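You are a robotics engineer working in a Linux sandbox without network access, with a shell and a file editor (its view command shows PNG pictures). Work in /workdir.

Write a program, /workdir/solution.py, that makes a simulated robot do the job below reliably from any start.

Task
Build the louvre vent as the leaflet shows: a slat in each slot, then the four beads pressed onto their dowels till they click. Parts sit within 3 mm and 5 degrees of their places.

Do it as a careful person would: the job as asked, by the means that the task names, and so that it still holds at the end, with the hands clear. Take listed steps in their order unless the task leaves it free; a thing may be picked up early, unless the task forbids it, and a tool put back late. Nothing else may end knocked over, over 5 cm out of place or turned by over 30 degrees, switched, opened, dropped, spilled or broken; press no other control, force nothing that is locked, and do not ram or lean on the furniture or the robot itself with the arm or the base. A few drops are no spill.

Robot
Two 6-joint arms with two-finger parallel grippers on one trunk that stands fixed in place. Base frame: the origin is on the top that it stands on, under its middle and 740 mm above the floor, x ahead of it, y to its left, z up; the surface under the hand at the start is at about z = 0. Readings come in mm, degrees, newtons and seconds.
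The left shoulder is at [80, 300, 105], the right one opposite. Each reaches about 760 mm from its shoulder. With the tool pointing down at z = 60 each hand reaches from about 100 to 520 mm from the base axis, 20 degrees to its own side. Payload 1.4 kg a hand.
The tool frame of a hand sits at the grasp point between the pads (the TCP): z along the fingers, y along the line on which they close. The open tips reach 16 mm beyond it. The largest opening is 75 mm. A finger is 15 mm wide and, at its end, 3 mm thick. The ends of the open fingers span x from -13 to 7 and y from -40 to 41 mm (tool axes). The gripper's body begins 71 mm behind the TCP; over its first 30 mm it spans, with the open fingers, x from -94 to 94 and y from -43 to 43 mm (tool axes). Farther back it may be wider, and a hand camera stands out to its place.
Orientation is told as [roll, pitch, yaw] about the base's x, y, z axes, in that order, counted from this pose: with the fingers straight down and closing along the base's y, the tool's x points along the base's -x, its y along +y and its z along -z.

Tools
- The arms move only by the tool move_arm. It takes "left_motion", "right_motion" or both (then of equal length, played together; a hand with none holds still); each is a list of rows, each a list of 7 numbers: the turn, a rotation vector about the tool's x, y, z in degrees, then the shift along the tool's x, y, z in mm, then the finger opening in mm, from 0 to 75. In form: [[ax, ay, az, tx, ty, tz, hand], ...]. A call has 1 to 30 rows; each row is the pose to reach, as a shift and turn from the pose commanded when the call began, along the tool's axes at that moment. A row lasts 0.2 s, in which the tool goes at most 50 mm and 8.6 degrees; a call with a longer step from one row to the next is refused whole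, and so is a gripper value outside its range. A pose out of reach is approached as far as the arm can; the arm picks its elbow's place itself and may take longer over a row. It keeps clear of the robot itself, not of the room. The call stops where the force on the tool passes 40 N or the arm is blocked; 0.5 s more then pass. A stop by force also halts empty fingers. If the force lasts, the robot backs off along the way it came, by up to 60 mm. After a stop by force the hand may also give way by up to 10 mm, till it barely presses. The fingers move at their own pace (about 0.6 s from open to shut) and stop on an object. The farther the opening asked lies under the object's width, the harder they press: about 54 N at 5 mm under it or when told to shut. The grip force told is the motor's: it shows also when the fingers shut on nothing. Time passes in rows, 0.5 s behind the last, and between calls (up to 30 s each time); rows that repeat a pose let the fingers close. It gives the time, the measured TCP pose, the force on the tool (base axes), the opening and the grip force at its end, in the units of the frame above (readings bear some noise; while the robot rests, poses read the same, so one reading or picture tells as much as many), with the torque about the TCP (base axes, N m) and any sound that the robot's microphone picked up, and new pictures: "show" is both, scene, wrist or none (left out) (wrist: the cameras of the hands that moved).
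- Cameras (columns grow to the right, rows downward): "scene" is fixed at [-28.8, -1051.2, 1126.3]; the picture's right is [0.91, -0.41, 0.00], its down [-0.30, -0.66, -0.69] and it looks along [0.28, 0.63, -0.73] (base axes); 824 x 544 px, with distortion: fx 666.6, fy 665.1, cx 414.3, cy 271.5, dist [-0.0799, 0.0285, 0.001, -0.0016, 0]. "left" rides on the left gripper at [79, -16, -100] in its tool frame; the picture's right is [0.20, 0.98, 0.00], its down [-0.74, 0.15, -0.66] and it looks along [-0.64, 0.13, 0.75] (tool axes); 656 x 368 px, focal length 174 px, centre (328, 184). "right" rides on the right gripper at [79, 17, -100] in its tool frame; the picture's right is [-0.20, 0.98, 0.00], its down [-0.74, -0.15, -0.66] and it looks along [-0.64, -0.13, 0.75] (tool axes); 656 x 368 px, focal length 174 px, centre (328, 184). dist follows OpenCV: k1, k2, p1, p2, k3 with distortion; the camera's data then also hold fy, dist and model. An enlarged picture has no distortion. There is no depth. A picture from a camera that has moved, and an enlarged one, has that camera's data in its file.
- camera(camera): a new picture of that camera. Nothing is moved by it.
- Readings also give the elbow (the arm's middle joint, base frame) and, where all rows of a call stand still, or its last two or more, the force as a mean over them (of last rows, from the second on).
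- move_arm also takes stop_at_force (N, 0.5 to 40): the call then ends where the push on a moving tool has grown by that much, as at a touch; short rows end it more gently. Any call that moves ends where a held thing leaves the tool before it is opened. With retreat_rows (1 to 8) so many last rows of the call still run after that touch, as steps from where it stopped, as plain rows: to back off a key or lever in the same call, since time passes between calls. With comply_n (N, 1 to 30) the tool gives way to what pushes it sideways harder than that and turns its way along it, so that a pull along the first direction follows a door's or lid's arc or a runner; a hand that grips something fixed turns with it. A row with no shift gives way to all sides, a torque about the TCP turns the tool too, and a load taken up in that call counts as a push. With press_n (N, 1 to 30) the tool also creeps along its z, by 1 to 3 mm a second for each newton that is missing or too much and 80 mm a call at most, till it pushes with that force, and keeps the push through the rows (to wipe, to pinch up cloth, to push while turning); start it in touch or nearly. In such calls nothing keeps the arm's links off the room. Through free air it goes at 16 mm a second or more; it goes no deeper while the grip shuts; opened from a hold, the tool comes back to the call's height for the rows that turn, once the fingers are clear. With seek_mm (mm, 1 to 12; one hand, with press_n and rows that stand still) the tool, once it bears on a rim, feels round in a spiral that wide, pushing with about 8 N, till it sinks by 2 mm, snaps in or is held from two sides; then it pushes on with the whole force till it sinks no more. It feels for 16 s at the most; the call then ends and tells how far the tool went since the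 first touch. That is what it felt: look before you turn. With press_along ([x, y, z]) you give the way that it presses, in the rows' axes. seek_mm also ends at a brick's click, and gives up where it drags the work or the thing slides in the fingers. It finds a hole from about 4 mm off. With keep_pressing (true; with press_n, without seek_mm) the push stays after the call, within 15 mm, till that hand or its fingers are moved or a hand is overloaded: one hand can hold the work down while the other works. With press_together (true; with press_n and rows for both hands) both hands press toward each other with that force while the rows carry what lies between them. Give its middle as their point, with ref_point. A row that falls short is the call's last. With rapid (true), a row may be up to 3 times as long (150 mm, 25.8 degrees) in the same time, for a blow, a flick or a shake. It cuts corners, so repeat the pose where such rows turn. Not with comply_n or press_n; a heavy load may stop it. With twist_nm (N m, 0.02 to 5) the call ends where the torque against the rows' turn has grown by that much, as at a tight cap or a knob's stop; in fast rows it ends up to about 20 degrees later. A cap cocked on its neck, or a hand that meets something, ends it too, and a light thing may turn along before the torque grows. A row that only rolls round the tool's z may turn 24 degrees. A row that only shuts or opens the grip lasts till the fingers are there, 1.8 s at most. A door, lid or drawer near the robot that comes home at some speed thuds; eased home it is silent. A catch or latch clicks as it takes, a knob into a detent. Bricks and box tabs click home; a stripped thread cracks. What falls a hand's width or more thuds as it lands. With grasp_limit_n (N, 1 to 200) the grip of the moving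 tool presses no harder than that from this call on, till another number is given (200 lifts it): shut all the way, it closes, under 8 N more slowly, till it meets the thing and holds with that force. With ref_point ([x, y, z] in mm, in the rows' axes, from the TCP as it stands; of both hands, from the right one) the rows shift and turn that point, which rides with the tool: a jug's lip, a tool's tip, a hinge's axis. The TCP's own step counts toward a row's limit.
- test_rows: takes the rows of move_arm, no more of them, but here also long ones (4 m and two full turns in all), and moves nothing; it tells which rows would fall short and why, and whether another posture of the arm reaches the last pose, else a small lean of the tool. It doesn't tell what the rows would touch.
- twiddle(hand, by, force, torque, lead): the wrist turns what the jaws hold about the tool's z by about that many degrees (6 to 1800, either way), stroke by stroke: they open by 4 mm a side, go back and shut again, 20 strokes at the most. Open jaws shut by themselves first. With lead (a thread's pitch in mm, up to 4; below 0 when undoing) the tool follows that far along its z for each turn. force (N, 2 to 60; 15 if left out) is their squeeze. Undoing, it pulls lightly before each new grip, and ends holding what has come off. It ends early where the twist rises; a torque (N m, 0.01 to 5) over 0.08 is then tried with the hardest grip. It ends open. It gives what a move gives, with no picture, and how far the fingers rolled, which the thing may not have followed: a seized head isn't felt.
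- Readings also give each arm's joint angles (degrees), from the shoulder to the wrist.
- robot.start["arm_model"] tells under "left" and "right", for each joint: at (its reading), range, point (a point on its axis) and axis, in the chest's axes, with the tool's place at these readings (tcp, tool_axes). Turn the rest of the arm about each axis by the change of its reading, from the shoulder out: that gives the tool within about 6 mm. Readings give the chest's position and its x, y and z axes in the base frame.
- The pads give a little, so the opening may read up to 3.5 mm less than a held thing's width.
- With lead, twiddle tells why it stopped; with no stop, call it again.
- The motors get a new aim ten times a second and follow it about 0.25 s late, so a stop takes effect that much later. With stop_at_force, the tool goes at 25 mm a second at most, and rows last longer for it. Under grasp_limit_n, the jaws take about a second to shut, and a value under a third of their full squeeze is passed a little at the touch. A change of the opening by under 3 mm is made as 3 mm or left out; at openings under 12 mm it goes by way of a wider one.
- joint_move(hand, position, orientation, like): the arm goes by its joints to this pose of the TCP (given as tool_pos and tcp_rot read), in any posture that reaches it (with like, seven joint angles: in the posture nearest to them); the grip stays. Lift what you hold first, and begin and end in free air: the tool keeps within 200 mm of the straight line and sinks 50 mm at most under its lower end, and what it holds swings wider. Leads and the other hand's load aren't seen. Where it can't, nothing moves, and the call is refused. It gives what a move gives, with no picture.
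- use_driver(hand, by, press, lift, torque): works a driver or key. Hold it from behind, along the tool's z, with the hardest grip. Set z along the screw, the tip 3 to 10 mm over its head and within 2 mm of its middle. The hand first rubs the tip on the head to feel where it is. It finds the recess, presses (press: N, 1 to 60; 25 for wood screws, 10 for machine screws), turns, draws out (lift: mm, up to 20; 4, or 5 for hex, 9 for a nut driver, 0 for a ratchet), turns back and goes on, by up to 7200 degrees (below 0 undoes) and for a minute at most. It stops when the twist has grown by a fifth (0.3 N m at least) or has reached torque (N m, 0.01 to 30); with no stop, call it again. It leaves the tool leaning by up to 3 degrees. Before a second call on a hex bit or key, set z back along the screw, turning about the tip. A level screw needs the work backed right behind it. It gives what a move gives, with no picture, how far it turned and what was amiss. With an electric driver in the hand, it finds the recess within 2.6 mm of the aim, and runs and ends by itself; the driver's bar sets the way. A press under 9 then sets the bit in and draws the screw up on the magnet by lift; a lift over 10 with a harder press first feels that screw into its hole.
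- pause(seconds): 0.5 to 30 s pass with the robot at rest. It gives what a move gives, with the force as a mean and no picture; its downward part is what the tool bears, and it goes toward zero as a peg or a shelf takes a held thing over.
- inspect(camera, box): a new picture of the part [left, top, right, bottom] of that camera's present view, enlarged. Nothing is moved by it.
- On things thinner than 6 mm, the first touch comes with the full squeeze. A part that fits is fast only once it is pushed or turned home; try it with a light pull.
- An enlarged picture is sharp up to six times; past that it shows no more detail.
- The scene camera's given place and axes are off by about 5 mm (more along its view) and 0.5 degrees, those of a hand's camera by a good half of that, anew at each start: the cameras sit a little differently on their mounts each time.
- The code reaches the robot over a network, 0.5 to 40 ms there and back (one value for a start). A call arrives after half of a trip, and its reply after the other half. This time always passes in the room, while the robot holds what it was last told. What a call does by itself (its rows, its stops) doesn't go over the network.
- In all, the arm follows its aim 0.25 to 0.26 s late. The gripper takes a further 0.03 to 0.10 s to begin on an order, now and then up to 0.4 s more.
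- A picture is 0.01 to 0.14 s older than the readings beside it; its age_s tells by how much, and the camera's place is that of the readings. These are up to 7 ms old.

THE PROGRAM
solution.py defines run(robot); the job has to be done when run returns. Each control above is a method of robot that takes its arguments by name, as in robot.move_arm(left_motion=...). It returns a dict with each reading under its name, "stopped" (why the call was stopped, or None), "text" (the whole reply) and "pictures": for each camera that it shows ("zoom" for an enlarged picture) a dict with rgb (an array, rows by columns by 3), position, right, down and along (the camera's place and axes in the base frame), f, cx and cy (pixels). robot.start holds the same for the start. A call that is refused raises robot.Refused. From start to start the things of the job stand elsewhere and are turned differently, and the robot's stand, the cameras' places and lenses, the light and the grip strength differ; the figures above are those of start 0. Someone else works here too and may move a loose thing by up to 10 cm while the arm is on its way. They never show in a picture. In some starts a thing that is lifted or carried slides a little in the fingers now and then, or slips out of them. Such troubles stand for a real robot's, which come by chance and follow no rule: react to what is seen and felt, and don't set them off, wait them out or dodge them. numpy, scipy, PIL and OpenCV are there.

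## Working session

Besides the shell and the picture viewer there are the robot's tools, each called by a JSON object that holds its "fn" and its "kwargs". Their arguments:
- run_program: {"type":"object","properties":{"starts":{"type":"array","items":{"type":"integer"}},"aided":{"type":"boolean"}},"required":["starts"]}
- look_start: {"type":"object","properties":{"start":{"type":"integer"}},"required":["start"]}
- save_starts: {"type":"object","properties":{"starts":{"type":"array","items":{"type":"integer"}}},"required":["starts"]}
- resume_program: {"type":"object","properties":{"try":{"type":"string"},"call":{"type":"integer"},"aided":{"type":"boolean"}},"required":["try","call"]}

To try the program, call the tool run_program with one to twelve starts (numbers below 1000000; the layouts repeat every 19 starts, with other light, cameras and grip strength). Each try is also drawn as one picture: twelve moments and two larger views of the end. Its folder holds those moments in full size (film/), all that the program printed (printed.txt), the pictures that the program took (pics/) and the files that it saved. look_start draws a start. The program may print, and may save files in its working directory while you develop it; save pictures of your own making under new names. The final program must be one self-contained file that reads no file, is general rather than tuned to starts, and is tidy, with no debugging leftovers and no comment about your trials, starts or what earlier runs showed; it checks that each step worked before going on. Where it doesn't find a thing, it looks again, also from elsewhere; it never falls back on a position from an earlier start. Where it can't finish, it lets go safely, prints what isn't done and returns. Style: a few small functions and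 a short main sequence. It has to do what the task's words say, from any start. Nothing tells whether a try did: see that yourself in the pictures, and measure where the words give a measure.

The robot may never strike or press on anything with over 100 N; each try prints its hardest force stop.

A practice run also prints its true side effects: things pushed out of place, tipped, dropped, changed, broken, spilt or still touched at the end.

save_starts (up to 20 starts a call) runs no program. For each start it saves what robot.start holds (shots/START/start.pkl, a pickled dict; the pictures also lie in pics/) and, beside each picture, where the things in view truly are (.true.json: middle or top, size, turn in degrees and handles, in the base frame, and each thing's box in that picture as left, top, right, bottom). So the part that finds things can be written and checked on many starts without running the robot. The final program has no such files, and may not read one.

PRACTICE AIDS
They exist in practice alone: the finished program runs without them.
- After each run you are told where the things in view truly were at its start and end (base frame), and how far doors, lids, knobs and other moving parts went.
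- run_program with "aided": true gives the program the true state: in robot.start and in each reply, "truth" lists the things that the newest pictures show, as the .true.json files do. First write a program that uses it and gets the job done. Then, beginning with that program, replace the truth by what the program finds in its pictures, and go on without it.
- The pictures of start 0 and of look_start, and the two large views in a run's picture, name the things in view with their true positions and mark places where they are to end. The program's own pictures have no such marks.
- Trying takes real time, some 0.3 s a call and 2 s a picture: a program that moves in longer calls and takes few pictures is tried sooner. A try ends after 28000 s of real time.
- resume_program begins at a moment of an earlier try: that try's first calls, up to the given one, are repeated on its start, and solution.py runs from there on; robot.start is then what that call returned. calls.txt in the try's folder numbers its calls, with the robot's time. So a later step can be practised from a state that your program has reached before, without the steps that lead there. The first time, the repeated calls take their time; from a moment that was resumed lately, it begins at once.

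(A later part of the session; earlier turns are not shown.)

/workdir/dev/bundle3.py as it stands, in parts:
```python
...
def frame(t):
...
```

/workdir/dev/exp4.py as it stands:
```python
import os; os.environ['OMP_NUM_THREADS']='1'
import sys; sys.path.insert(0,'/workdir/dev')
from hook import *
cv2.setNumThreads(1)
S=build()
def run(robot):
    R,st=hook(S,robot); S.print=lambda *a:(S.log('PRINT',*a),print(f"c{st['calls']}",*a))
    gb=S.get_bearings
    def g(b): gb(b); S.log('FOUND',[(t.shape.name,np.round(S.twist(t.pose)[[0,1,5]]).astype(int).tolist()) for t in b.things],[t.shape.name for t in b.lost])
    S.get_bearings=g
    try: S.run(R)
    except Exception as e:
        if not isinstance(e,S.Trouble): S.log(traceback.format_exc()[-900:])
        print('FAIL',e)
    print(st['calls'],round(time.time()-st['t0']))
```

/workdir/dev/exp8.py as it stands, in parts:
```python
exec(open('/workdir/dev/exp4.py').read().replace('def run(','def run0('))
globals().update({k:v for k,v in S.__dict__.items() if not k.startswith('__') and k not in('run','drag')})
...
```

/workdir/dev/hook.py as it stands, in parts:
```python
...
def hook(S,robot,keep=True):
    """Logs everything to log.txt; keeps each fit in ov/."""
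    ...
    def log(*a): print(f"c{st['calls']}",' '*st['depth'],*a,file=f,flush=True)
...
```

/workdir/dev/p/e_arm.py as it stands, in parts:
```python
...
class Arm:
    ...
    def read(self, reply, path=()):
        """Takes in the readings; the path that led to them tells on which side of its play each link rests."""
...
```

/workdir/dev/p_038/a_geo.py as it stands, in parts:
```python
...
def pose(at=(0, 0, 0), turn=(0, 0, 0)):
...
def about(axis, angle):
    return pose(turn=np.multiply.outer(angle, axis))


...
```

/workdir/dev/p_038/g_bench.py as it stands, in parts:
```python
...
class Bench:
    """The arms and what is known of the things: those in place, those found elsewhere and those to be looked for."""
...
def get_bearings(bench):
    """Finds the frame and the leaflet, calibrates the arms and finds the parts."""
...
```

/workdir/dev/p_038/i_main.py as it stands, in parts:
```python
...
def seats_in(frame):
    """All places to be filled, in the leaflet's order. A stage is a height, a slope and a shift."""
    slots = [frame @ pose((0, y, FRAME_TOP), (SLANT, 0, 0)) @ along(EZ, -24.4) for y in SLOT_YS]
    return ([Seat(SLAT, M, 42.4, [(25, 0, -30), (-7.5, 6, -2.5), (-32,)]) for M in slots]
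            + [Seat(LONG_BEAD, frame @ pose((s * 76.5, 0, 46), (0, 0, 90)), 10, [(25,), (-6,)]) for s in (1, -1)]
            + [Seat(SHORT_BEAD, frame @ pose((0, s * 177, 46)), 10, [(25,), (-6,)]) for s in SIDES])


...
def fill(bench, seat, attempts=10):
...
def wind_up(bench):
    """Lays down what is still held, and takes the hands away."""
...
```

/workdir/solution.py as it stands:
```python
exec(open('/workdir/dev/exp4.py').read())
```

```bash
cd /workdir; cat > dev/exp9.py <<'EOF'
exec(open('/workdir/dev/exp4.py').read().replace('def run(','def run0('))
def run(robot):
    R,st=hook(S,robot); b=S.Bench(R); S.print=lambda *a:(S.log('PRINT',*a),print(f"c{st['calls']}",*a)); S.get_bearings(b)
    seats=S.seats_in(b.frame.pose)
    for t in b.loose:
        if t.shape in (S.LONG_BEAD,S.SHORT_BEAD):
            t.pose=t.pose@S.about(S.EX,180); t.stray=True
    try:
        for k in (9,11):
            S.fill(b,seats[k]); S.print('filled',k)
            for t in b.loose:
                if t.shape is seats[k].shape: t.pose=t.pose@S.about(S.EX,180) if t.pose[2,2]<0 else t.pose
    except Exception as e:
        S.log(traceback.format_exc()[-900:]); print('FAIL',e)
    S.wind_up(b)
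EOF
echo "exec(open('/workdir/dev/exp9.py').read())" > solution.py; cat dev/p/b_shapes.py | sed -n 1,200p
```

```text
# ---------------------------------------------------------------- the parts

# How an edge shows: the weights of a picture's three tones inside against outside, and whether the sign is known.
BRIGHTER, DARKER, TOP = (1, 0, 0, 1), (-1, 0, 0, 1), (1, 1, 0, 1)
REDDER, ORANGE, ANY = (0, 2.5, 0, 1), (0, 0, .45, 1), (.45, 2.5, 0, 0)
EDGE = np.dtype([(k, float, 3) for k in ("at", "way", "out", "face", "back")] + [("cue", float, 4)]
                + [(k, float) for k in ("length", "weight", "member")])
SIDES = (-1, 1)
# A shape's pose as it rests on the bench, the level bars that it then shows (middle x, y, half length, half width),
# and how closely these tell its place.
Pattern = collections.namedtuple("Pattern", "rest level cue bars slack", defaults=[3])


class Shape:
    """Points on a thing's visible edges, the convex bodies that it fills, and the patterns that it makes from above."""

    def __init__(self, name, *patterns, sure=.85):
        self.name, self.patterns, self.edges, self.solids = name, patterns, np.zeros(0, EDGE), []
        self.sure = sure  # the share of its edges that has to fit to rule out a look-alike

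    def edge(self, a, b, out, face, cue, back=None, step=3, weight=1):
        """An edge of a face; with the face behind it given, it counts only where it is an outline."""
        a, b = np.array([a, b], float)
        length = norm(b - a)
        new = np.zeros(int(np.ceil(length / step)), EDGE)
        new["at"] = (a + b) / 2 + np.outer((np.arange(len(new)) + .5) / len(new) - .5, b - a) * max(.6, 1 - 1.6 / length)
        new["way"], new["out"], new["face"], new["cue"] = (b - a) / length, out, face, cue
        new["back"], new["length"], new["weight"] = -np.array(face) if back is None else back, length / len(new), weight
        self.edges = np.concatenate([self.edges, new])

    def hull(self, points, cue, step=3):
        """A convex body, seen by its outline. Short edges count more, as they alone tell where a bar ends."""
        hull = ConvexHull(points)
        for i, k in np.ndindex(hull.neighbors.shape):
            face, back = hull.equations[[i, hull.neighbors[i, k]], :3]
            if i < hull.neighbors[i, k] and face @ back < .999:
                a, b = np.delete(points[hull.simplices[i]], k, 0)
                self.edge(a, b, face + back, face, cue, back, step, 1 if norm(a - b) > 50 else 2.5)
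        self.solids.append(solid(points))
        return self

    def plus(self, other, M, member=0):
        """This shape with another one built in at M; a member with a number of its own has to show for a fit."""
        both, new = copy.copy(self), other.edges.copy()
        new["at"], new["member"] = apply(M, new["at"]), member
        for name in ("way", "out", "face", "back"):
            new[name] = turned(M, new[name])
        both.edges, both.solids = np.concatenate([self.edges, new]), self.solids + placed(M, other.solids)
        return both


SLANT, FRAME_TOP, SLOT_YS = 35, 40, -147.6 + 34 * np.arange(9)
DOWELS = [(x * 76.5, y * 120) for x in SIDES for y in SIDES] + [(x * 55, y * 177) for x in SIDES for y in SIDES]


def frame_shape():
    z, run = FRAME_TOP, np.tan(np.radians(SLANT))
    shape = Shape("frame", Pattern(pose(), z, TOP, [(0, 0, 95, 195), (0, 0, -65, 165)]), sure=.6)
    for s in SIDES:
        shape.edge((s * 95, -195, z), (s * 95, 195, z), s * EX, EZ, TOP)
        shape.edge((s * 95, -195, 0), (s * 95, 195, 0), -EZ, s * EX, REDDER, step=6)
        shape.edge((s * 65, -165, 0), (s * 65, 165, 0), -EZ, -s * EX, REDDER, step=6)
        shape.edge((-65, s * 165, z), (65, s * 165, z), -s * EY, EZ, TOP)
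        shape.edge((-65, s * 165, 0), (65, s * 165, 0), -EZ, -s * EY, REDDER, step=6)
        for a, b in zip(np.r_[-165, SLOT_YS + 5.4], np.r_[SLOT_YS - 7, 165]):
            shape.edge((s * 65, a, z), (s * 65, b, z), -s * EX, EZ, TOP)
        for y in SLOT_YS:
            shape.edge((s * 73, y - 4, z), (s * 73, y + 5.4, z), -s * EX, EZ, BRIGHTER)
            shape.edge((s * 65, y + 5.4, z), (s * 73, y + 5.4, z), -EY, EZ, BRIGHTER)
            for k in SIDES:
                shape.edge(*[(s * 65, y + k * 4.14 + d * run, z - d) for d in (6, 31)], -k * EY, -s * EX, BRIGHTER, step=4)
        for k in SIDES:
            shape.edge((k * 95, s * 195, z), (k * 38, s * 195, z), s * EY, EZ, TOP)
            shape.edge((k * 95, s * 195, 0), (k * 45, s * 195, 0), -EZ, s * EY, REDDER, step=6)
        shape.solids += [solid(grid((s * 65, s * 95), (-195, 195), (0, z))), solid(grid((-95, 95), (s * 165, s * 195), (0, z)))]
    for x, y in DOWELS:
        shape.solids.append(solid(grid((x - 2.5, x + 2.5), (y - 2.5, y + 2.5), (z, z + 10))))
        for angle in range(0, 360, 20):
            back, out, face = turned(about(EZ, [angle - 10, angle, angle + 10]), EX)
            shape.edge((x, y, z + 1) + 3.05 * out, (x, y, z + 6.5) + 3.05 * out, out, face, DARKER, back, step=2)
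    return shape


def slat_shape():
    corner = np.array([(72.5, 3, 15), (70.75, 2.43, 16.75), (69.6, .93, 17.9)])
    shape = Shape("slat", Pattern(pose((0, 0, 3), (90, 0, 0)), 4, TOP, [(0, 0, 72, 18)]))
    shape.hull((grid(SIDES, SIDES, SIDES)[:, None] * corner).reshape(-1, 3), ANY, step=2)
    shape.half, shape.offsets, shape.alike = np.array([72.5, 3, 18]), (0, 15, 30, 45, -20, -40), pose(turn=np.eye(4, 3, -1) * 180)
    return shape


def bead_shape(name, half, hole, offsets):
    ends = (-half, half)
    shape = Shape(name, Pattern(pose((0, 0, 6)), 7, ORANGE, [(0, 0, half, 12)]))
    shape.hull(np.r_[grid(ends, (-12, 12), (-6, 2.4)), grid(ends, (-8.5, 8.5), [6])], ORANGE)
    for x, z, angle in grid((-hole, hole), (-6, 6), range(0, 360, 30)):
        out, way = turned(about(EZ, angle), [EX, EY])
        rim = (x, 0, z) + 3.3 * out
        shape.edge(rim - .8 * way, rim + .8 * way, -out, EZ, BRIGHTER, weight=2.5)
    shape.half, shape.offsets, shape.alike = np.array([half, 12, 6]), offsets, about(EZ, [0, 180])
    return shape


@functools.cache
def holder_shape(half, places):
    """A holder's block, with slats standing at these places along it."""
    patterns = Pattern(pose(), 46, TOP, [(0, y, 72, 3) for y in places]), Pattern(pose(), 14, REDDER, [(0, 0, 50, half)])
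    shape = Shape("holder", *(pattern for pattern in patterns if pattern.bars))
    shape.hull(grid((-50, 50), (-half, half), (0, 22)), REDDER)
    for member, y in enumerate(places, 1):
        shape = shape.plus(SLAT, pose((0, y, 28)), member)
    return shape


def leaflet_shape():
    shape = Shape("leaflet", Pattern(pose(), 0, BRIGHTER, [(40, 0, 40, 210)], 40), sure=.68)
    corners = np.array([(0, -210, 1), (0, 210, 1), (153, 210, 265), (153, -210, 265)], float)
    face = unit(np.cross(corners[2] - corners[1], EY))
    for a, b in zip(corners, np.roll(corners, -1, 0)):
        shape.edge(a, b, (a + b) / 2 - corners.mean(0), face, BRIGHTER, step=6)
    shape.solids.append(solid(np.r_[corners, corners * (1.25, 1, 0)]))
    return shape


@functools.cache
def hand_shape(opening):
    """The fingers' outlines and the gripper's bodies, in the tool's axes."""
    shape, slope = Shape("hand"), unit(EZ - EX)
    for s in SIDES:
        def at(*points):
            return (np.array(points) + opening / 2 * EY) * (1, s, 1)
        shape.edge(*at((7, 3.35, 13), (7, 6.4, -4)), s * EY, EX, DARKER, step=2)
        shape.edge(*at((7, 8.05, -12), (7.15, 21.4, -44)), s * EY, EX, DARKER)
        shape.edge(*at((7, -.65, 13), (7.15, 2.8, -44)), EX - s * EY, EX, DARKER, -s * EY)
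        shape.edge(*at((-6.3, -.4, 13), (-37.1, 1.4, -20)), -EX - s * EY, -s * EY, DARKER, slope)
        shape.edge(*at((7, .4, 16), (7, 2.2, 16)), EZ, EX, DARKER, step=.6)
        for part in (FINGER[:2], FINGER[1:]):
            shape.solids.append(solid(at(*np.concatenate([grid((back, 7), (0, out), [z]) for z, back, out in part]))))
    shape.solids.append(solid(grid((-94, 12), np.multiply(SIDES, max(48, opening / 2 + 28)), (-56, -200))))
    return shape


FINGER = (16, -5, 2.8), (-8, -28, 7), (-56, -80, 26)  # sections: z, the back edge's x, the thickness
FRAME, SLAT, LEAFLET = frame_shape(), slat_shape(), leaflet_shape()
LONG_BEAD = bead_shape("long bead", 164.5, 120, (45, 65, 85, 105, 130))
SHORT_BEAD = bead_shape("short bead", 88.5, 55, (0, -20, 20, 40, 65))
```

{"fn": "run_program", "kwargs": {"starts": [3,8,12,17]}}

```text
start 3: the program ran to its end; ended at 1699 s after 766 calls; force stops 1, the hardest at 42 N; side effects: none; picture: runs/045_start3/film.png
truly, at the start (base frame, mm): louvre slat middle [241.0, 549.0, 28.0], turned -119.0 degrees; louvre slat middle [220.0, 512.0, 28.0], turned -119.0 degrees; louvre slat middle [199.0, 475.0, 28.0], turned -119.0 degrees; louvre slat middle [179.0, 439.0, 28.0], turned -119.0 degrees; louvre slat middle [158.0, 402.0, 28.0], turned -119.0 degrees; louvre slat middle [247.0, -153.0, 28.0], turned -87.0 degrees; louvre slat middle [249.0, -195.0, 28.0], turned -87.0 degrees; louvre slat middle [252.0, -237.0, 28.0], turned -87.0 degrees; louvre slat middle [254.0, -279.0, 28.0], turned -87.0 degrees; long bead middle [516.0, -38.0, 6.0], turned 93.0 degrees; short bead middle [467.0, 445.0, 6.0], turned 170.0 degrees; long bead middle [328.0, 153.0, 6.0], turned -74.0 degrees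; short bead middle [442.0, -140.0, 6.0], turned -14.0 degrees; slat holder middle [250.0, -216.0, 11.0], turned -87.0 degrees; slat holder middle [199.0, 475.0, 11.0], turned -119.0 degrees; leaflet middle [662.0, 152.0, 133.0], turned -93.0 degrees
truly, at the end (base frame, mm): louvre slat middle [241.0, 549.0, 28.0], turned -119.0 degrees; louvre slat middle [220.0, 512.0, 28.0], turned -119.0 degrees; louvre slat middle [199.0, 475.0, 28.0], turned -119.0 degrees; louvre slat middle [179.0, 439.0, 28.0], turned -119.0 degrees; louvre slat middle [158.0, 402.0, 28.0], turned -119.0 degrees; louvre slat middle [247.0, -153.0, 28.0], turned -87.0 degrees; louvre slat middle [249.0, -195.0, 28.0], turned -87.0 degrees; louvre slat middle [252.0, -237.0, 28.0], turned -87.0 degrees; louvre slat middle [254.0, -279.0, 28.0], turned -87.0 degrees; long bead middle [516.0, -38.0, 6.0], turned 93.0 degrees; short bead middle [467.0, 445.0, 6.0], turned 170.0 degrees; long bead middle [411.0, 150.0, 46.0], turned -90.0 degrees; short bead middle [335.0, -27.0, 46.0], turned -90.0 degrees; slat holder middle [199.0, 475.0, 11.0], turned -119.0 degrees; slat holder middle [250.0, -216.0, 11.0], turned -87.0 degrees
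c191 Trying again: the long bead didn't go in
c250 Trying again: the long bead didn't go in
c327 Trying again: the long bead didn't go in
c328 Trying again: there is no free place on the bench
c402 Trying again: the long bead seems to lie upside down
c476 filled 9
c602 Trying again: the short bead seems to lie upside down
c615 Trying again: the short bead couldn't be gripped
c692 Trying again: the short bead seems to lie upside down
c764 filled 11

start 8: the program ran to its end; ended at 770 s after 306 calls; force stops 0; side effects: none; picture: runs/045_start8/film.png
truly, at the start (base frame, mm): louvre slat middle [275.0, 374.0, 28.0], turned -104.0 degrees; louvre slat middle [265.0, 333.0, 28.0], turned -104.0 degrees; louvre slat middle [254.0, 293.0, 28.0], turned -104.0 degrees; louvre slat middle [244.0, 252.0, 28.0], turned -104.0 degrees; louvre slat middle [234.0, 211.0, 28.0], turned -104.0 degrees; louvre slat middle [307.0, -344.0, 28.0], turned -101.0 degrees; louvre slat middle [298.0, -386.0, 28.0], turned -101.0 degrees; louvre slat middle [290.0, -427.0, 28.0], turned -101.0 degrees; louvre slat middle [282.0, -468.0, 28.0], turned -101.0 degrees; long bead middle [484.0, 44.0, 6.0], turned -95.0 degrees; short bead middle [531.0, 334.0, 6.0], turned 123.0 degrees; long bead middle [348.0, -50.0, 6.0], turned 92.0 degrees; short bead middle [556.0, -287.0, 6.0], turned 80.0 degrees; slat holder middle [254.0, 293.0, 11.0], turned -104.0 degrees; slat holder middle [294.0, -406.0, 11.0], turned -101.0 degrees; leaflet middle [640.0, 30.0, 133.0], turned -94.0 degrees
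truly, at the end (base frame, mm): louvre slat middle [275.0, 374.0, 28.0], turned -104.0 degrees; louvre slat middle [265.0, 333.0, 28.0], turned -104.0 degrees; louvre slat middle [254.0, 293.0, 28.0], turned -104.0 degrees; louvre slat middle [244.0, 252.0, 28.0], turned -104.0 degrees; louvre slat middle [234.0, 211.0, 28.0], turned -104.0 degrees; louvre slat middle [307.0, -344.0, 28.0], turned -101.0 degrees; louvre slat middle [298.0, -386.0, 28.0], turned -101.0 degrees; louvre slat middle [290.0, -427.0, 28.0], turned -101.0 degrees; louvre slat middle [282.0, -468.0, 28.0], turned -101.0 degrees; long bead middle [484.0, 44.0, 6.0], turned -95.0 degrees; short bead middle [335.0, -227.0, 46.0], turned 90.0 degrees; long bead middle [412.0, -50.0, 46.0], turned 90.0 degrees; short bead middle [556.0, -287.0, 6.0], turned 80.0 degrees; slat holder middle [294.0, -406.0, 11.0], turned -101.0 degrees; slat holder middle [254.0, 293.0, 11.0], turned -104.0 degrees
c122 Trying again: the long bead seems to lie upside down
c185 filled 9
c187 Trying again: the short bead is not where it was
c199 Trying again: the short bead is not where it was
c260 Trying again: no hand gets a fit grip on the short bead
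c304 filled 11

start 12: the program ran to its end; ended at 1013 s after 489 calls; force stops 1, the hardest at 41 N; side effects: none; picture: runs/045_start12/film.png
truly, at the start (base frame, mm): louvre slat middle [234.0, 227.0, 28.0], turned -82.0 degrees; louvre slat middle [240.0, 186.0, 28.0], turned -82.0 degrees; louvre slat middle [246.0, 144.0, 28.0], turned -82.0 degrees; louvre slat middle [252.0, 103.0, 28.0], turned -82.0 degrees; louvre slat middle [258.0, 61.0, 28.0], turned -82.0 degrees; louvre slat middle [274.0, -480.0, 28.0], turned -107.0 degrees; louvre slat middle [262.0, -520.0, 28.0], turned -107.0 degrees; louvre slat middle [250.0, -560.0, 28.0], turned -107.0 degrees; louvre slat middle [238.0, -601.0, 28.0], turned -107.0 degrees; long bead middle [425.0, -164.0, 6.0], turned -94.0 degrees; short bead middle [270.0, 331.0, 6.0], turned 81.0 degrees; long bead middle [483.0, -216.0, 6.0], turned -90.0 degrees; short bead middle [517.0, -470.0, 6.0], turned -101.0 degrees; leaflet middle [620.0, -206.0, 133.0], turned -89.0 degrees; slat holder middle [246.0, 144.0, 11.0], turned -82.0 degrees; slat holder middle [256.0, -540.0, 11.0], turned -107.0 degrees
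truly, at the end (base frame, mm): louvre slat middle [234.0, 227.0, 28.0], turned -82.0 degrees; louvre slat middle [240.0, 186.0, 28.0], turned -82.0 degrees; louvre slat middle [246.0, 144.0, 28.0], turned -82.0 degrees; louvre slat middle [252.0, 103.0, 28.0], turned -82.0 degrees; louvre slat middle [258.0, 61.0, 28.0], turned -82.0 degrees; louvre slat middle [274.0, -480.0, 28.0], turned -107.0 degrees; louvre slat middle [262.0, -520.0, 28.0], turned -107.0 degrees; louvre slat middle [250.0, -560.0, 28.0], turned -107.0 degrees; louvre slat middle [238.0, -601.0, 28.0], turned -107.0 degrees; long bead middle [362.0, -200.0, 46.0], turned -90.0 degrees; short bead middle [285.0, -377.0, 46.0], turned -90.0 degrees; long bead middle [483.0, -216.0, 6.0], turned -90.0 degrees; short bead middle [517.0, -470.0, 6.0], turned -101.0 degrees; slat holder middle [256.0, -540.0, 11.0], turned -107.0 degrees; slat holder middle [246.0, 144.0, 11.0], turned -82.0 degrees
c154 Trying again: the long bead didn't go in
c236 Trying again: the long bead didn't go in
c312 Trying again: the long bead seems to lie upside down
c378 filled 9
c384 Trying again: the short bead is not where it was
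c442 Trying again: no hand gets a fit grip on the short bead
c488 filled 11

start 17: the program ran to its end; ended at 1024 s after 415 calls; force stops 1, the hardest at 42 N; side effects: none; picture: runs/045_start17/film.png
truly, at the start (base frame, mm): louvre slat middle [213.0, 358.0, 28.0], turned -74.0 degrees; louvre slat middle [224.0, 318.0, 28.0], turned -74.0 degrees; louvre slat middle [236.0, 278.0, 28.0], turned -74.0 degrees; louvre slat middle [248.0, 237.0, 28.0], turned -74.0 degrees; louvre slat middle [259.0, 197.0, 28.0], turned -74.0 degrees; louvre slat middle [325.0, -367.0, 28.0], turned -124.0 degrees; louvre slat middle [302.0, -401.0, 28.0], turned -124.0 degrees; louvre slat middle [278.0, -436.0, 28.0], turned -124.0 degrees; louvre slat middle [254.0, -471.0, 28.0], turned -124.0 degrees; long bead middle [480.0, -2.0, 6.0], turned 94.0 degrees; short bead middle [504.0, 265.0, 6.0], turned 38.0 degrees; long bead middle [533.0, -50.0, 6.0], turned -90.0 degrees; short bead middle [563.0, -447.0, 6.0], turned -115.0 degrees; slat holder middle [290.0, -419.0, 11.0], turned -124.0 degrees; slat holder middle [236.0, 278.0, 11.0], turned -74.0 degrees; leaflet middle [667.0, -128.0, 133.0], turned -88.0 degrees
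truly, at the end (base frame, mm): louvre slat middle [213.0, 358.0, 28.0], turned -74.0 degrees; louvre slat middle [224.0, 318.0, 28.0], turned -74.0 degrees; louvre slat middle [236.0, 278.0, 28.0], turned -74.0 degrees; louvre slat middle [248.0, 237.0, 28.0], turned -74.0 degrees; louvre slat middle [259.0, 197.0, 28.0], turned -74.0 degrees; louvre slat middle [325.0, -367.0, 28.0], turned -124.0 degrees; louvre slat middle [302.0, -401.0, 28.0], turned -124.0 degrees; louvre slat middle [278.0, -436.0, 28.0], turned -124.0 degrees; louvre slat middle [254.0, -471.0, 28.0], turned -124.0 degrees; long bead middle [412.0, -50.0, 46.0], turned 90.0 degrees; short bead middle [335.0, -227.0, 46.0], turned -90.0 degrees; long bead middle [533.0, -50.0, 6.0], turned -90.0 degrees; short bead middle [563.0, -447.0, 6.0], turned -115.0 degrees; slat holder middle [290.0, -419.0, 11.0], turned -124.0 degrees; slat holder middle [236.0, 278.0, 11.0], turned -74.0 degrees
c126 Trying again: the long bead seems to lie upside down
c204 filled 9
c298 Trying again: the short bead seems to lie upside down
c350 Trying again: no hand gets a fit grip on the short bead
c413 filled 11
```

```bash
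cd /workdir/dev; python3 final.py; cp -r p p_046; cp /workdir/solution.py solution_046.py; diff solution_038.py solution_046.py; wc /workdir/solution.py; md5sum /workdir/solution.py; ls /workdir/runs | sed 's/.*start//' | sort -n | uniq | tr '\n' ' '
```

```text
unused []
1497 lines, longest 146 longest functions [(29, 'play'), (26, 'frame_shape'), (23, 'refine'), (22, 'plan_meeting')]
['print("Trying again:", trouble)', 'print(f"The {arm.side} arm stays where it is:", trouble)', 'print(f"Stopped: {trouble}. Not done:", ", ".join(to_do))']
1365c1365
<     """Sees that a bead lies on its dowels, and presses it till it clicks."""
---
>     """Sees that a bead lies on its dowels, and presses it till it clicks. A stray one that won't has to be turned over."""
1369a1370,1372
>     if part.stray and not bench.clicked:
>         part.pose, part.doubt = part.pose @ about(EX, 180), spread(2, 2, 2, 2, 1, 1)
>         raise Trouble(f"the {part.shape.name} seems to lie upside down")
 1496 10060 74251 /workdir/solution.py
e5ffafce2af9b3cfac3df7302b944e1d  /workdir/solution.py
3 8 12 17 56 57 58 59 60 61 62 63 64 65 66 67 68 69 70 71 72 73 74 75 76 77 78 79 80 81 82 83 84 85 86 87 88 89 90 91 92 93 94 95 96 97 98 103 104 105 106 107 108 109 110 111 112 113 114 115 116 117 118 119 120 121 122 123 124 125 126 127 128 129 130 131 132 133 134 136 139 141 
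```

{"fn": "run_program", "kwargs": {"starts": [201,202,203,204,205,206,207,208,209,210,211,212]}}

```text
start 201: the program ran to its end; ended at 1427 s after 747 calls; force stops 0; side effects: none; picture: runs/046_start201/film.png
truly, at the start (base frame, mm): louvre slat middle [225.0, 303.0, 28.0], turned -77.0 degrees; louvre slat middle [234.0, 262.0, 28.0], turned -77.0 degrees; louvre slat middle [243.0, 221.0, 28.0], turned -77.0 degrees; louvre slat middle [252.0, 180.0, 28.0], turned -77.0 degrees; louvre slat middle [261.0, 139.0, 28.0], turned -77.0 degrees; louvre slat middle [198.0, -337.0, 28.0], turned -100.0 degrees; louvre slat middle [190.0, -378.0, 28.0], turned -100.0 degrees; louvre slat middle [182.0, -419.0, 28.0], turned -100.0 degrees; louvre slat middle [175.0, -461.0, 28.0], turned -100.0 degrees; long bead middle [480.0, 4.0, 6.0], turned -89.0 degrees; short bead middle [206.0, 397.0, 6.0], turned 90.0 degrees; long bead middle [533.0, -100.0, 6.0], turned -90.0 degrees; short bead middle [413.0, -442.0, 6.0], turned -20.0 degrees; slat holder middle [243.0, 221.0, 11.0], turned -77.0 degrees; slat holder middle [186.0, -399.0, 11.0], turned -100.0 degrees; leaflet middle [668.0, -94.0, 133.0], turned -90.0 degrees
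truly, at the end (base frame, mm): louvre slat middle [335.0, -30.0, 20.0], turned 90.0 degrees; louvre slat middle [335.0, -64.0, 20.0], turned 90.0 degrees; louvre slat middle [335.0, -98.0, 20.0], turned 90.0 degrees; louvre slat middle [335.0, -132.0, 20.0], turned -90.0 degrees; louvre slat middle [335.0, -166.0, 20.0], turned -90.0 degrees; louvre slat middle [335.0, 4.0, 20.0], turned -90.0 degrees; louvre slat middle [335.0, 38.0, 20.0], turned -90.0 degrees; louvre slat middle [335.0, -234.0, 20.0], turned -90.0 degrees; louvre slat middle [335.0, -200.0, 20.0], turned -90.0 degrees; long bead middle [411.0, -100.0, 46.0], turned -90.0 degrees; short bead middle [335.0, 77.0, 46.0], turned 90.0 degrees; long bead middle [259.0, -100.0, 46.0], turned -90.0 degrees; short bead middle [335.0, -277.0, 46.0], turned 90.0 degrees; slat holder middle [186.0, -400.0, 11.0], turned -100.0 degrees; slat holder middle [243.0, 222.0, 11.0], turned -78.0 degrees
Trying again: the frame doesn't show

start 202: the program ran to its end; ended at 1206 s after 636 calls; force stops 0; side effects: none; picture: runs/046_start202/film.png
truly, at the start (base frame, mm): louvre slat middle [234.0, 227.0, 28.0], turned -82.0 degrees; louvre slat middle [240.0, 186.0, 28.0], turned -82.0 degrees; louvre slat middle [246.0, 144.0, 28.0], turned -82.0 degrees; louvre slat middle [252.0, 103.0, 28.0], turned -82.0 degrees; louvre slat middle [258.0, 61.0, 28.0], turned -82.0 degrees; louvre slat middle [274.0, -480.0, 28.0], turned -107.0 degrees; louvre slat middle [262.0, -520.0, 28.0], turned -107.0 degrees; louvre slat middle [250.0, -560.0, 28.0], turned -107.0 degrees; louvre slat middle [238.0, -601.0, 28.0], turned -107.0 degrees; long bead middle [425.0, -164.0, 6.0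], turned -94.0 degrees; short bead middle [270.0, 331.0, 6.0], turned 81.0 degrees; long bead middle [483.0, -216.0, 6.0], turned -90.0 degrees; short bead middle [517.0, -470.0, 6.0], turned -101.0 degrees; leaflet middle [620.0, -206.0, 133.0], turned -89.0 degrees; slat holder middle [246.0, 144.0, 11.0], turned -82.0 degrees; slat holder middle [256.0, -540.0, 11.0], turned -107.0 degrees
truly, at the end (base frame, mm): louvre slat middle [285.0, -62.0, 20.0], turned 90.0 degrees; louvre slat middle [285.0, -96.0, 20.0], turned 90.0 degrees; louvre slat middle [285.0, -130.0, 20.0], turned 90.0 degrees; louvre slat middle [285.0, -164.0, 20.0], turned -90.0 degrees; louvre slat middle [286.0, -198.0, 20.0], turned -90.0 degrees; louvre slat middle [285.0, -334.0, 20.0], turned -90.0 degrees; louvre slat middle [285.0, -300.0, 20.0], turned -90.0 degrees; louvre slat middle [285.0, -266.0, 20.0], turned -90.0 degrees; louvre slat middle [285.0, -232.0, 20.0], turned -90.0 degrees; long bead middle [361.0, -200.0, 46.0], turned -90.0 degrees; short bead middle [285.0, -23.0, 46.0], turned 90.0 degrees; long bead middle [209.0, -200.0, 46.0], turned -90.0 degrees; short bead middle [285.0, -377.0, 46.0], turned -90.0 degrees; slat holder middle [255.0, -542.0, 11.0], turned -107.0 degrees; slat holder middle [246.0, 144.0, 11.0], turned -82.0 degrees
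Trying again: the right arm is at the end of its reach
Trying again: the right hand doesn't get there

start 203: the program ran to its end; ended at 1263 s after 686 calls; force stops 0; side effects: none; picture: runs/046_start203/film.png
truly, at the start (base frame, mm): louvre slat middle [271.0, 337.0, 28.0], turned -99.0 degrees; louvre slat middle [264.0, 295.0, 28.0], turned -99.0 degrees; louvre slat middle [258.0, 254.0, 28.0], turned -99.0 degrees; louvre slat middle [251.0, 212.0, 28.0], turned -99.0 degrees; louvre slat middle [244.0, 171.0, 28.0], turned -99.0 degrees; louvre slat middle [200.0, -393.0, 28.0], turned -96.0 degrees; louvre slat middle [195.0, -435.0, 28.0], turned -96.0 degrees; louvre slat middle [190.0, -476.0, 28.0], turned -96.0 degrees; louvre slat middle [186.0, -518.0, 28.0], turned -96.0 degrees; long bead middle [428.0, -195.0, 6.0], turned -89.0 degrees; short bead middle [548.0, 197.0, 6.0], turned -49.0 degrees; long bead middle [484.0, -83.0, 6.0], turned -89.0 degrees; short bead middle [405.0, -500.0, 6.0], turned 57.0 degrees; slat holder middle [258.0, 254.0, 11.0], turned -99.0 degrees; leaflet middle [614.0, -126.0, 133.0], turned -88.0 degrees; slat holder middle [193.0, -455.0, 11.0], turned -96.0 degrees
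truly, at the end (base frame, mm): louvre slat middle [285.0, 4.0, 20.0], turned 90.0 degrees; louvre slat middle [285.0, -30.0, 20.0], turned 90.0 degrees; louvre slat middle [285.0, -64.0, 20.0], turned 90.0 degrees; louvre slat middle [285.0, -98.0, 20.0], turned 90.0 degrees; louvre slat middle [285.0, -132.0, 20.0], turned 90.0 degrees; louvre slat middle [285.0, 38.0, 20.0], turned -90.0 degrees; louvre slat middle [285.0, -234.0, 20.0], turned -90.0 degrees; louvre slat middle [285.0, -200.0, 20.0], turned -90.0 degrees; louvre slat middle [285.0, -166.0, 20.0], turned -90.0 degrees; long bead middle [361.0, -100.0, 46.0], turned -90.0 degrees; short bead middle [285.0, 77.0, 46.0], turned -90.0 degrees; long bead middle [208.0, -100.0, 46.0], turned -90.0 degrees; short bead middle [285.0, -277.0, 46.0], turned 90.0 degrees; slat holder middle [193.0, -457.0, 11.0], turned -96.0 degrees; slat holder middle [258.0, 253.0, 11.0], turned -99.0 degrees

start 204: the program ran to its end; ended at 1587 s after 754 calls; force stops 0; side effects: none; picture: runs/046_start204/film.png
truly, at the start (base frame, mm): louvre slat middle [301.0, 416.0, 28.0], turned -67.0 degrees; louvre slat middle [318.0, 377.0, 28.0], turned -67.0 degrees; louvre slat middle [334.0, 339.0, 28.0], turned -67.0 degrees; louvre slat middle [351.0, 300.0, 28.0], turned -67.0 degrees; louvre slat middle [367.0, 262.0, 28.0], turned -67.0 degrees; louvre slat middle [190.0, -295.0, 28.0], turned -70.0 degrees; louvre slat middle [204.0, -334.0, 28.0], turned -70.0 degrees; louvre slat middle [219.0, -373.0, 28.0], turned -70.0 degrees; louvre slat middle [233.0, -413.0, 28.0], turned -70.0 degrees; long bead middle [475.0, -51.0, 6.0], turned -90.0 degrees; short bead middle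 [605.0, 314.0, 6.0], turned 153.0 degrees; long bead middle [518.0, -26.0, 6.0], turned -89.0 degrees; short bead middle [473.0, -426.0, 6.0], turned -105.0 degrees; slat holder middle [334.0, 339.0, 11.0], turned -67.0 degrees; slat holder middle [211.0, -354.0, 11.0], turned -70.0 degrees; leaflet middle [666.0, -36.0, 133.0], turned -88.0 degrees
truly, at the end (base frame, mm): louvre slat middle [335.0, 20.0, 20.0], turned 90.0 degrees; louvre slat middle [335.0, -14.0, 20.0], turned 90.0 degrees; louvre slat middle [335.0, -48.0, 20.0], turned 90.0 degrees; louvre slat middle [335.0, -82.0, 20.0], turned 90.0 degrees; louvre slat middle [335.0, -116.0, 20.0], turned 90.0 degrees; louvre slat middle [335.0, 88.0, 20.0], turned 90.0 degrees; louvre slat middle [335.0, 54.0, 20.0], turned 90.0 degrees; louvre slat middle [335.0, -184.0, 20.0], turned -90.0 degrees; louvre slat middle [335.0, -150.0, 20.0], turned -90.0 degrees; long bead middle [412.0, -50.0, 46.0], turned -90.0 degrees; short bead middle [335.0, 127.0, 46.0], turned 90.0 degrees; long bead middle [258.0, -50.0, 46.0], turned -90.0 degrees; short bead middle [335.0, -227.0, 46.0], turned -90.0 degrees; slat holder middle [212.0, -355.0, 11.0], turned -69.0 degrees; slat holder middle [335.0, 338.0, 11.0], turned -67.0 degrees
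Trying again: the short bead is not where it was
Trying again: the short bead can't be gripped where it is

start 205: the program ran to its end; ended at 1395 s after 687 calls; force stops 0; side effects: none; picture: runs/046_start205/film.png
truly, at the start (base frame, mm): louvre slat middle [216.0, 321.0, 28.0], turned -102.0 degrees; louvre slat middle [207.0, 280.0, 28.0], turned -102.0 degrees; louvre slat middle [199.0, 239.0, 28.0], turned -102.0 degrees; louvre slat middle [181.0, 157.0, 28.0], turned -102.0 degrees; louvre slat middle [334.0, -394.0, 28.0], turned -72.0 degrees; louvre slat middle [347.0, -434.0, 28.0], turned -72.0 degrees; louvre slat middle [360.0, -474.0, 28.0], turned -72.0 degrees; louvre slat middle [373.0, -514.0, 28.0], turned -72.0 degrees; long bead middle [483.0, -78.0, 6.0], turned -91.0 degrees; short bead middle [387.0, 330.0, 6.0], turned -157.0 degrees; long bead middle [534.0, -50.0, 6.0], turned -90.0 degrees; short bead middle [531.0, -478.0, 6.0], turned -174.0 degrees; slat holder middle [354.0, -454.0, 11.0], turned -72.0 degrees; slat holder middle [199.0, 239.0, 11.0], turned -102.0 degrees
truly, at the end (base frame, mm): louvre slat middle [335.0, 38.0, 20.0], turned 90.0 degrees; louvre slat middle [335.0, 4.0, 20.0], turned 90.0 degrees; louvre slat middle [335.0, -30.0, 20.0], turned 90.0 degrees; louvre slat middle [335.0, -64.0, 20.0], turned 90.0 degrees; louvre slat middle [335.0, -98.0, 20.0], turned 90.0 degrees; louvre slat middle [335.0, -234.0, 20.0], turned -90.0 degrees; louvre slat middle [335.0, -200.0, 20.0], turned -90.0 degrees; louvre slat middle [335.0, -166.0, 20.0], turned -90.0 degrees; louvre slat middle [335.0, -132.0, 20.0], turned -90.0 degrees; long bead middle [411.0, -100.0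, 46.0], turned -90.0 degrees; short bead middle [335.0, 77.0, 46.0], turned -90.0 degrees; long bead middle [258.0, -100.0, 46.0], turned -90.0 degrees; short bead middle [335.0, -277.0, 46.0], turned -90.0 degrees; slat holder middle [355.0, -456.0, 11.0], turned -72.0 degrees; slat holder middle [199.0, 240.0, 11.0], turned -102.0 degrees

start 206: the program ran to its end; ended at 1399 s after 706 calls; force stops 0; side effects: none; picture: runs/046_start206/film.png
truly, at the start (base frame, mm): louvre slat middle [267.0, 374.0, 28.0], turned -95.0 degrees; louvre slat middle [264.0, 333.0, 28.0], turned -95.0 degrees; louvre slat middle [260.0, 291.0, 28.0], turned -95.0 degrees; louvre slat middle [256.0, 249.0, 28.0], turned -95.0 degrees; louvre slat middle [252.0, 207.0, 28.0], turned -95.0 degrees; louvre slat middle [186.0, -339.0, 28.0], turned -70.0 degrees; louvre slat middle [200.0, -379.0, 28.0], turned -70.0 degrees; louvre slat middle [214.0, -418.0, 28.0], turned -70.0 degrees; louvre slat middle [229.0, -458.0, 28.0], turned -70.0 degrees; long bead middle [435.0, 33.0, 6.0], turned -89.0 degrees; short bead middle [384.0, 455.0, 6.0], turned -68.0 degrees; long bead middle [487.0, -39.0, 6.0], turned -91.0 degrees; short bead middle [449.0, -390.0, 6.0], turned -51.0 degrees; slat holder middle [260.0, 291.0, 11.0], turned -95.0 degrees; slat holder middle [207.0, -398.0, 11.0], turned -70.0 degrees; leaflet middle [616.0, -80.0, 133.0], turned -90.0 degrees
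truly, at the end (base frame, mm): louvre slat middle [285.0, 54.0, 20.0], turned 90.0 degrees; louvre slat middle [285.0, 20.0, 20.0], turned 90.0 degrees; louvre slat middle [285.0, -14.0, 20.0], turned 90.0 degrees; louvre slat middle [286.0, -48.0, 20.0], turned 90.0 degrees; louvre slat middle [285.0, -82.0, 20.0], turned 90.0 degrees; louvre slat middle [285.0, 88.0, 20.0], turned 90.0 degrees; louvre slat middle [285.0, -184.0, 20.0], turned -90.0 degrees; long bead middle [361.0, -50.0, 46.0], turned -90.0 degrees; short bead middle [285.0, 127.0, 46.0], turned -90.0 degrees; long bead middle [209.0, -50.0, 46.0], turned -90.0 degrees; short bead middle [285.0, -227.0, 46.0], turned -90.0 degrees; slat holder middle [209.0, -401.0, 11.0], turned -70.0 degrees; slat holder middle [260.0, 291.0, 11.0], turned -95.0 degrees

start 207: the program ran to its end; ended at 1172 s after 642 calls; force stops 0; side effects: none; picture: runs/046_start207/film.png
truly, at the start (base frame, mm): louvre slat middle [213.0, 358.0, 28.0], turned -74.0 degrees; louvre slat middle [224.0, 318.0, 28.0], turned -74.0 degrees; louvre slat middle [236.0, 278.0, 28.0], turned -74.0 degrees; louvre slat middle [248.0, 237.0, 28.0], turned -74.0 degrees; louvre slat middle [259.0, 197.0, 28.0], turned -74.0 degrees; louvre slat middle [325.0, -367.0, 28.0], turned -124.0 degrees; louvre slat middle [302.0, -401.0, 28.0], turned -124.0 degrees; louvre slat middle [278.0, -436.0, 28.0], turned -124.0 degrees; louvre slat middle [254.0, -471.0, 28.0], turned -124.0 degrees; long bead middle [480.0, -2.0, 6.0], turned 94.0 degrees; short bead middle [504.0, 265.0, 6.0], turned 38.0 degrees; long bead middle [533.0, -50.0, 6.0], turned -90.0 degrees; short bead middle [563.0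, -447.0, 6.0], turned -115.0 degrees; slat holder middle [290.0, -419.0, 11.0], turned -124.0 degrees; slat holder middle [236.0, 278.0, 11.0], turned -74.0 degrees; leaflet middle [667.0, -128.0, 133.0], turned -88.0 degrees
truly, at the end (base frame, mm): louvre slat middle [335.0, 88.0, 20.0], turned 90.0 degrees; louvre slat middle [335.0, 54.0, 20.0], turned 90.0 degrees; louvre slat middle [335.0, 20.0, 20.0], turned 90.0 degrees; louvre slat middle [335.0, -14.0, 20.0], turned 90.0 degrees; louvre slat middle [335.0, -48.0, 20.0], turned 90.0 degrees; louvre slat middle [335.0, -184.0, 20.0], turned -90.0 degrees; louvre slat middle [335.0, -150.0, 20.0], turned -90.0 degrees; louvre slat middle [335.0, -116.0, 20.0], turned -90.0 degrees; louvre slat middle [335.0, -82.0, 20.0], turned -90.0 degrees; long bead middle [412.0, -50.0, 46.0], turned 90.0 degrees; short bead middle [335.0, 127.0, 46.0], turned 90.0 degrees; long bead middle [259.0, -50.0, 46.0], turned -90.0 degrees; short bead middle [335.0, -227.0, 46.0], turned -90.0 degrees; slat holder middle [290.0, -419.0, 11.0], turned -124.0 degrees; slat holder middle [236.0, 276.0, 11.0], turned -74.0 degrees

start 208: the program ran to its end; ended at 1291 s after 651 calls; force stops 0; side effects: none; picture: runs/046_start208/film.png
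truly, at the start (base frame, mm): louvre slat middle [244.0, 317.0, 28.0], turned -85.0 degrees; louvre slat middle [248.0, 276.0, 28.0], turned -85.0 degrees; louvre slat middle [251.0, 234.0, 28.0], turned -85.0 degrees; louvre slat middle [255.0, 192.0, 28.0], turned -85.0 degrees; louvre slat middle [258.0, 150.0, 28.0], turned -85.0 degrees; louvre slat middle [285.0, -383.0, 28.0], turned -86.0 degrees; louvre slat middle [288.0, -425.0, 28.0], turned -86.0 degrees; louvre slat middle [291.0, -466.0, 28.0], turned -86.0 degrees; louvre slat middle [294.0, -508.0, 28.0], turned -86.0 degrees; long bead middle [433.0, -143.0, 6.0], turned -92.0 degrees; short bead middle [461.0, 172.0, 6.0], turned 121.0 degrees; long bead middle [483.0, -100.0, 6.0], turned -90.0 degrees; short bead middle [508.0, -406.0, 6.0], turned -82.0 degrees; slat holder middle [290.0, -445.0, 11.0], turned -86.0 degrees; slat holder middle [251.0, 234.0, 11.0], turned -85.0 degrees
truly, at the end (base frame, mm): louvre slat middle [285.0, 38.0, 20.0], turned 90.0 degrees; louvre slat middle [285.0, 4.0, 20.0], turned 90.0 degrees; louvre slat middle [285.0, -30.0, 20.0], turned 90.0 degrees; louvre slat middle [286.0, -64.0, 20.0], turned 90.0 degrees; louvre slat middle [285.0, -98.0, 20.0], turned 90.0 degrees; louvre slat middle [285.0, -234.0, 20.0], turned -90.0 degrees; louvre slat middle [285.0, -200.0, 20.0], turned -90.0 degrees; louvre slat middle [285.0, -166.0, 20.0], turned -90.0 degrees; louvre slat middle [285.0, -132.0, 20.0], turned -90.0 degrees; long bead middle [361.0, -100.0, 46.0], turned -90.0 degrees; short bead middle [285.0, 77.0, 46.0], turned 90.0 degrees; long bead middle [208.0, -100.0, 46.0], turned -90.0 degrees; short bead middle [285.0, -277.0, 46.0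], turned -90.0 degrees; slat holder middle [290.0, -447.0, 11.0], turned -86.0 degrees; slat holder middle [251.0, 233.0, 11.0], turned -85.0 degrees

start 209: the program ran to its end; ended at 1406 s after 682 calls; force stops 0; side effects: none; picture: runs/046_start209/film.png
truly, at the start (base frame, mm): louvre slat middle [365.0, 315.0, 28.0], turned -91.0 degrees; louvre slat middle [364.0, 273.0, 28.0], turned -91.0 degrees; louvre slat middle [364.0, 231.0, 28.0], turned -91.0 degrees; louvre slat middle [363.0, 189.0, 28.0], turned -91.0 degrees; louvre slat middle [362.0, 147.0, 28.0], turned -91.0 degrees; louvre slat middle [217.0, -371.0, 28.0], turned -110.0 degrees; louvre slat middle [203.0, -411.0, 28.0], turned -110.0 degrees; louvre slat middle [189.0, -450.0, 28.0], turned -110.0 degrees; louvre slat middle [175.0, -490.0, 28.0], turned -110.0 degrees; long bead middle [481.0, -157.0, 6.0], turned -88.0 degrees; short bead middle [595.0, 226.0, 6.0], turned 28.0 degrees; long bead middle [533.0, -150.0, 6.0], turned -90.0 degrees; short bead middle [507.0, -510.0, 6.0], turned -51.0 degrees; slat holder middle [364.0, 231.0, 11.0], turned -91.0 degrees; slat holder middle [196.0, -430.0, 11.0], turned -110.0 degrees
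truly, at the end (base frame, mm): louvre slat middle [335.0, -12.0, 20.0], turned 90.0 degrees; louvre slat middle [335.0, -46.0, 20.0], turned 90.0 degrees; louvre slat middle [335.0, -80.0, 20.0], turned 90.0 degrees; louvre slat middle [335.0, -114.0, 20.0], turned 90.0 degrees; louvre slat middle [335.0, -148.0, 20.0], turned 90.0 degrees; louvre slat middle [335.0, -250.0, 20.0], turned -90.0 degrees; louvre slat middle [335.0, -182.0, 20.0], turned -90.0 degrees; louvre slat middle [335.0, -284.0, 20.0], turned -90.0 degrees; louvre slat middle [336.0, -216.0, 20.0], turned -90.0 degrees; long bead middle [411.0, -150.0, 46.0], turned -90.0 degrees; short bead middle [335.0, 27.0, 46.0], turned 90.0 degrees; long bead middle [258.0, -150.0, 46.0], turned 90.0 degrees; short bead middle [335.0, -327.0, 46.0], turned -90.0 degrees; slat holder middle [195.0, -432.0, 11.0], turned -110.0 degrees; slat holder middle [364.0, 231.0, 11.0], turned -91.0 degrees

start 210: the program ran to its end; ended at 1370 s after 678 calls; force stops 0; side effects: none; picture: runs/046_start210/film.png
truly, at the start (base frame, mm): louvre slat middle [233.0, 278.0, 28.0], turned -96.0 degrees; louvre slat middle [228.0, 236.0, 28.0], turned -96.0 degrees; louvre slat middle [224.0, 194.0, 28.0], turned -96.0 degrees; louvre slat middle [219.0, 152.0, 28.0], turned -96.0 degrees; louvre slat middle [214.0, 111.0, 28.0], turned -96.0 degrees; louvre slat middle [129.0, -451.0, 28.0], turned -79.0 degrees; louvre slat middle [137.0, -492.0, 28.0], turned -79.0 degrees; louvre slat middle [144.0, -533.0, 28.0], turned -79.0 degrees; louvre slat middle [152.0, -575.0, 28.0], turned -79.0 degrees; long bead middle [351.0, -5.0, 6.0], turned -89.0 degrees; short bead middle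 [437.0, 268.0, 6.0], turned 0.0 degrees; long bead middle [418.0, -200.0, 6.0], turned -94.0 degrees; short bead middle [321.0, -597.0, 6.0], turned 7.0 degrees; leaflet middle [567.0, -248.0, 133.0], turned -92.0 degrees; slat holder middle [224.0, 194.0, 11.0], turned -96.0 degrees; slat holder middle [140.0, -513.0, 11.0], turned -79.0 degrees
truly, at the end (base frame, mm): louvre slat middle [235.0, -12.0, 20.0], turned 90.0 degrees; louvre slat middle [235.0, -46.0, 20.0], turned 90.0 degrees; louvre slat middle [235.0, -80.0, 20.0], turned 90.0 degrees; louvre slat middle [235.0, -114.0, 20.0], turned 90.0 degrees; louvre slat middle [235.0, -148.0, 20.0], turned 90.0 degrees; louvre slat middle [235.0, -284.0, 20.0], turned -90.0 degrees; louvre slat middle [235.0, -250.0, 20.0], turned -90.0 degrees; louvre slat middle [235.0, -216.0, 20.0], turned -90.0 degrees; louvre slat middle [235.0, -182.0, 20.0], turned 90.0 degrees; long bead middle [158.0, -150.0, 46.0], turned -90.0 degrees; short bead middle [235.0, 27.0, 46.0], turned 90.0 degrees; long bead middle [311.0, -150.0, 46.0], turned -90.0 degrees; short bead middle [235.0, -327.0, 46.0], turned 90.0 degrees; slat holder middle [141.0, -516.0, 11.0], turned -80.0 degrees; slat holder middle [224.0, 195.0, 11.0], turned -97.0 degrees

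start 211: the program ran to its end; ended at 1410 s after 728 calls; force stops 0; side effects: none; picture: runs/046_start211/film.png
truly, at the start (base frame, mm): louvre slat middle [256.0, 434.0, 28.0], turned -101.0 degrees; louvre slat middle [248.0, 393.0, 28.0], turned -101.0 degrees; louvre slat middle [240.0, 351.0, 28.0], turned -101.0 degrees; louvre slat middle [232.0, 310.0, 28.0], turned -101.0 degrees; louvre slat middle [224.0, 269.0, 28.0], turned -101.0 degrees; louvre slat middle [302.0, -302.0, 28.0], turned -126.0 degrees; louvre slat middle [278.0, -335.0, 28.0], turned -126.0 degrees; louvre slat middle [253.0, -369.0, 28.0], turned -126.0 degrees; louvre slat middle [228.0, -403.0, 28.0], turned -126.0 degrees; long bead middle [431.0, -56.0, 6.0], turned -90.0 degrees; short bead middle [389.0, 539.0, 6.0], turned -72.0 degrees; long bead middle [478.0, -14.0, 6.0], turned -88.0 degrees; short bead middle [515.0, -343.0, 6.0], turned 61.0 degrees; slat holder middle [265.0, -352.0, 11.0], turned -126.0 degrees; slat holder middle [240.0, 351.0, 11.0], turned -101.0 degrees; leaflet middle [618.0, -1.0, 133.0], turned -89.0 degrees
truly, at the end (base frame, mm): louvre slat middle [285.0, 70.0, 20.0], turned 90.0 degrees; louvre slat middle [285.0, 36.0, 20.0], turned 90.0 degrees; louvre slat middle [285.0, 2.0, 20.0], turned 90.0 degrees; louvre slat middle [284.0, 138.0, 20.0], turned 90.0 degrees; louvre slat middle [284.0, 104.0, 20.0], turned -90.0 degrees; louvre slat middle [285.0, -134.0, 20.0], turned -90.0 degrees; louvre slat middle [285.0, -100.0, 20.0], turned -90.0 degrees; louvre slat middle [285.0, -66.0, 20.0], turned -90.0 degrees; louvre slat middle [285.0, -32.0, 20.0], turned -90.0 degrees; long bead middle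 [362.0, 0.0, 46.0], turned -90.0 degrees; short bead middle [285.0, 177.0, 46.0], turned -90.0 degrees; long bead middle [209.0, 0.0, 46.0], turned -90.0 degrees; short bead middle [285.0, -177.0, 46.0], turned 90.0 degrees; slat holder middle [240.0, 352.0, 11.0], turned -101.0 degrees; slat holder middle [267.0, -350.0, 11.0], turned -127.0 degrees
Trying again: the slat didn't go in

start 212: the program ran to its end; ended at 1299 s after 647 calls; force stops 0; side effects: none; picture: runs/046_start212/film.png
truly, at the start (base frame, mm): louvre slat middle [241.0, 549.0, 28.0], turned -119.0 degrees; louvre slat middle [220.0, 512.0, 28.0], turned -119.0 degrees; louvre slat middle [199.0, 475.0, 28.0], turned -119.0 degrees; louvre slat middle [179.0, 439.0, 28.0], turned -119.0 degrees; louvre slat middle [158.0, 402.0, 28.0], turned -119.0 degrees; louvre slat middle [247.0, -153.0, 28.0], turned -87.0 degrees; louvre slat middle [249.0, -195.0, 28.0], turned -87.0 degrees; louvre slat middle [252.0, -237.0, 28.0], turned -87.0 degrees; louvre slat middle [254.0, -279.0, 28.0], turned -87.0 degrees; long bead middle [516.0, -38.0, 6.0], turned 93.0 degrees; short bead middle [467.0, 445.0, 6.0], turned 170.0 degrees; long bead middle [328.0, 153.0, 6.0], turned -74.0 degrees; short bead middle [442.0, -140.0, 6.0], turned -14.0 degrees; slat holder middle [250.0, -216.0, 11.0], turned -87.0 degrees; slat holder middle [199.0, 475.0, 11.0], turned -119.0 degrees; leaflet middle [662.0, 152.0, 133.0], turned -93.0 degrees
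truly, at the end (base frame, mm): louvre slat middle [335.0, 288.0, 20.0], turned -90.0 degrees; louvre slat middle [335.0, 220.0, 20.0], turned -90.0 degrees; louvre slat middle [335.0, 152.0, 20.0], turned -90.0 degrees; louvre slat middle [335.0, 186.0, 20.0], turned -90.0 degrees; louvre slat middle [335.0, 254.0, 20.0], turned -90.0 degrees; long bead middle [258.0, 150.0, 46.0], turned 90.0 degrees; short bead middle [335.0, 327.0, 46.0], turned 90.0 degrees; long bead middle [412.0, 150.0, 46.0], turned -90.0 degrees; short bead middle [335.0, -27.0, 46.0], turned -90.0 degrees; slat holder middle [201.0, 478.0, 11.0], turned -119.0 degrees; slat holder middle [251.0, -215.0, 11.0], turned -87.0 degrees
```

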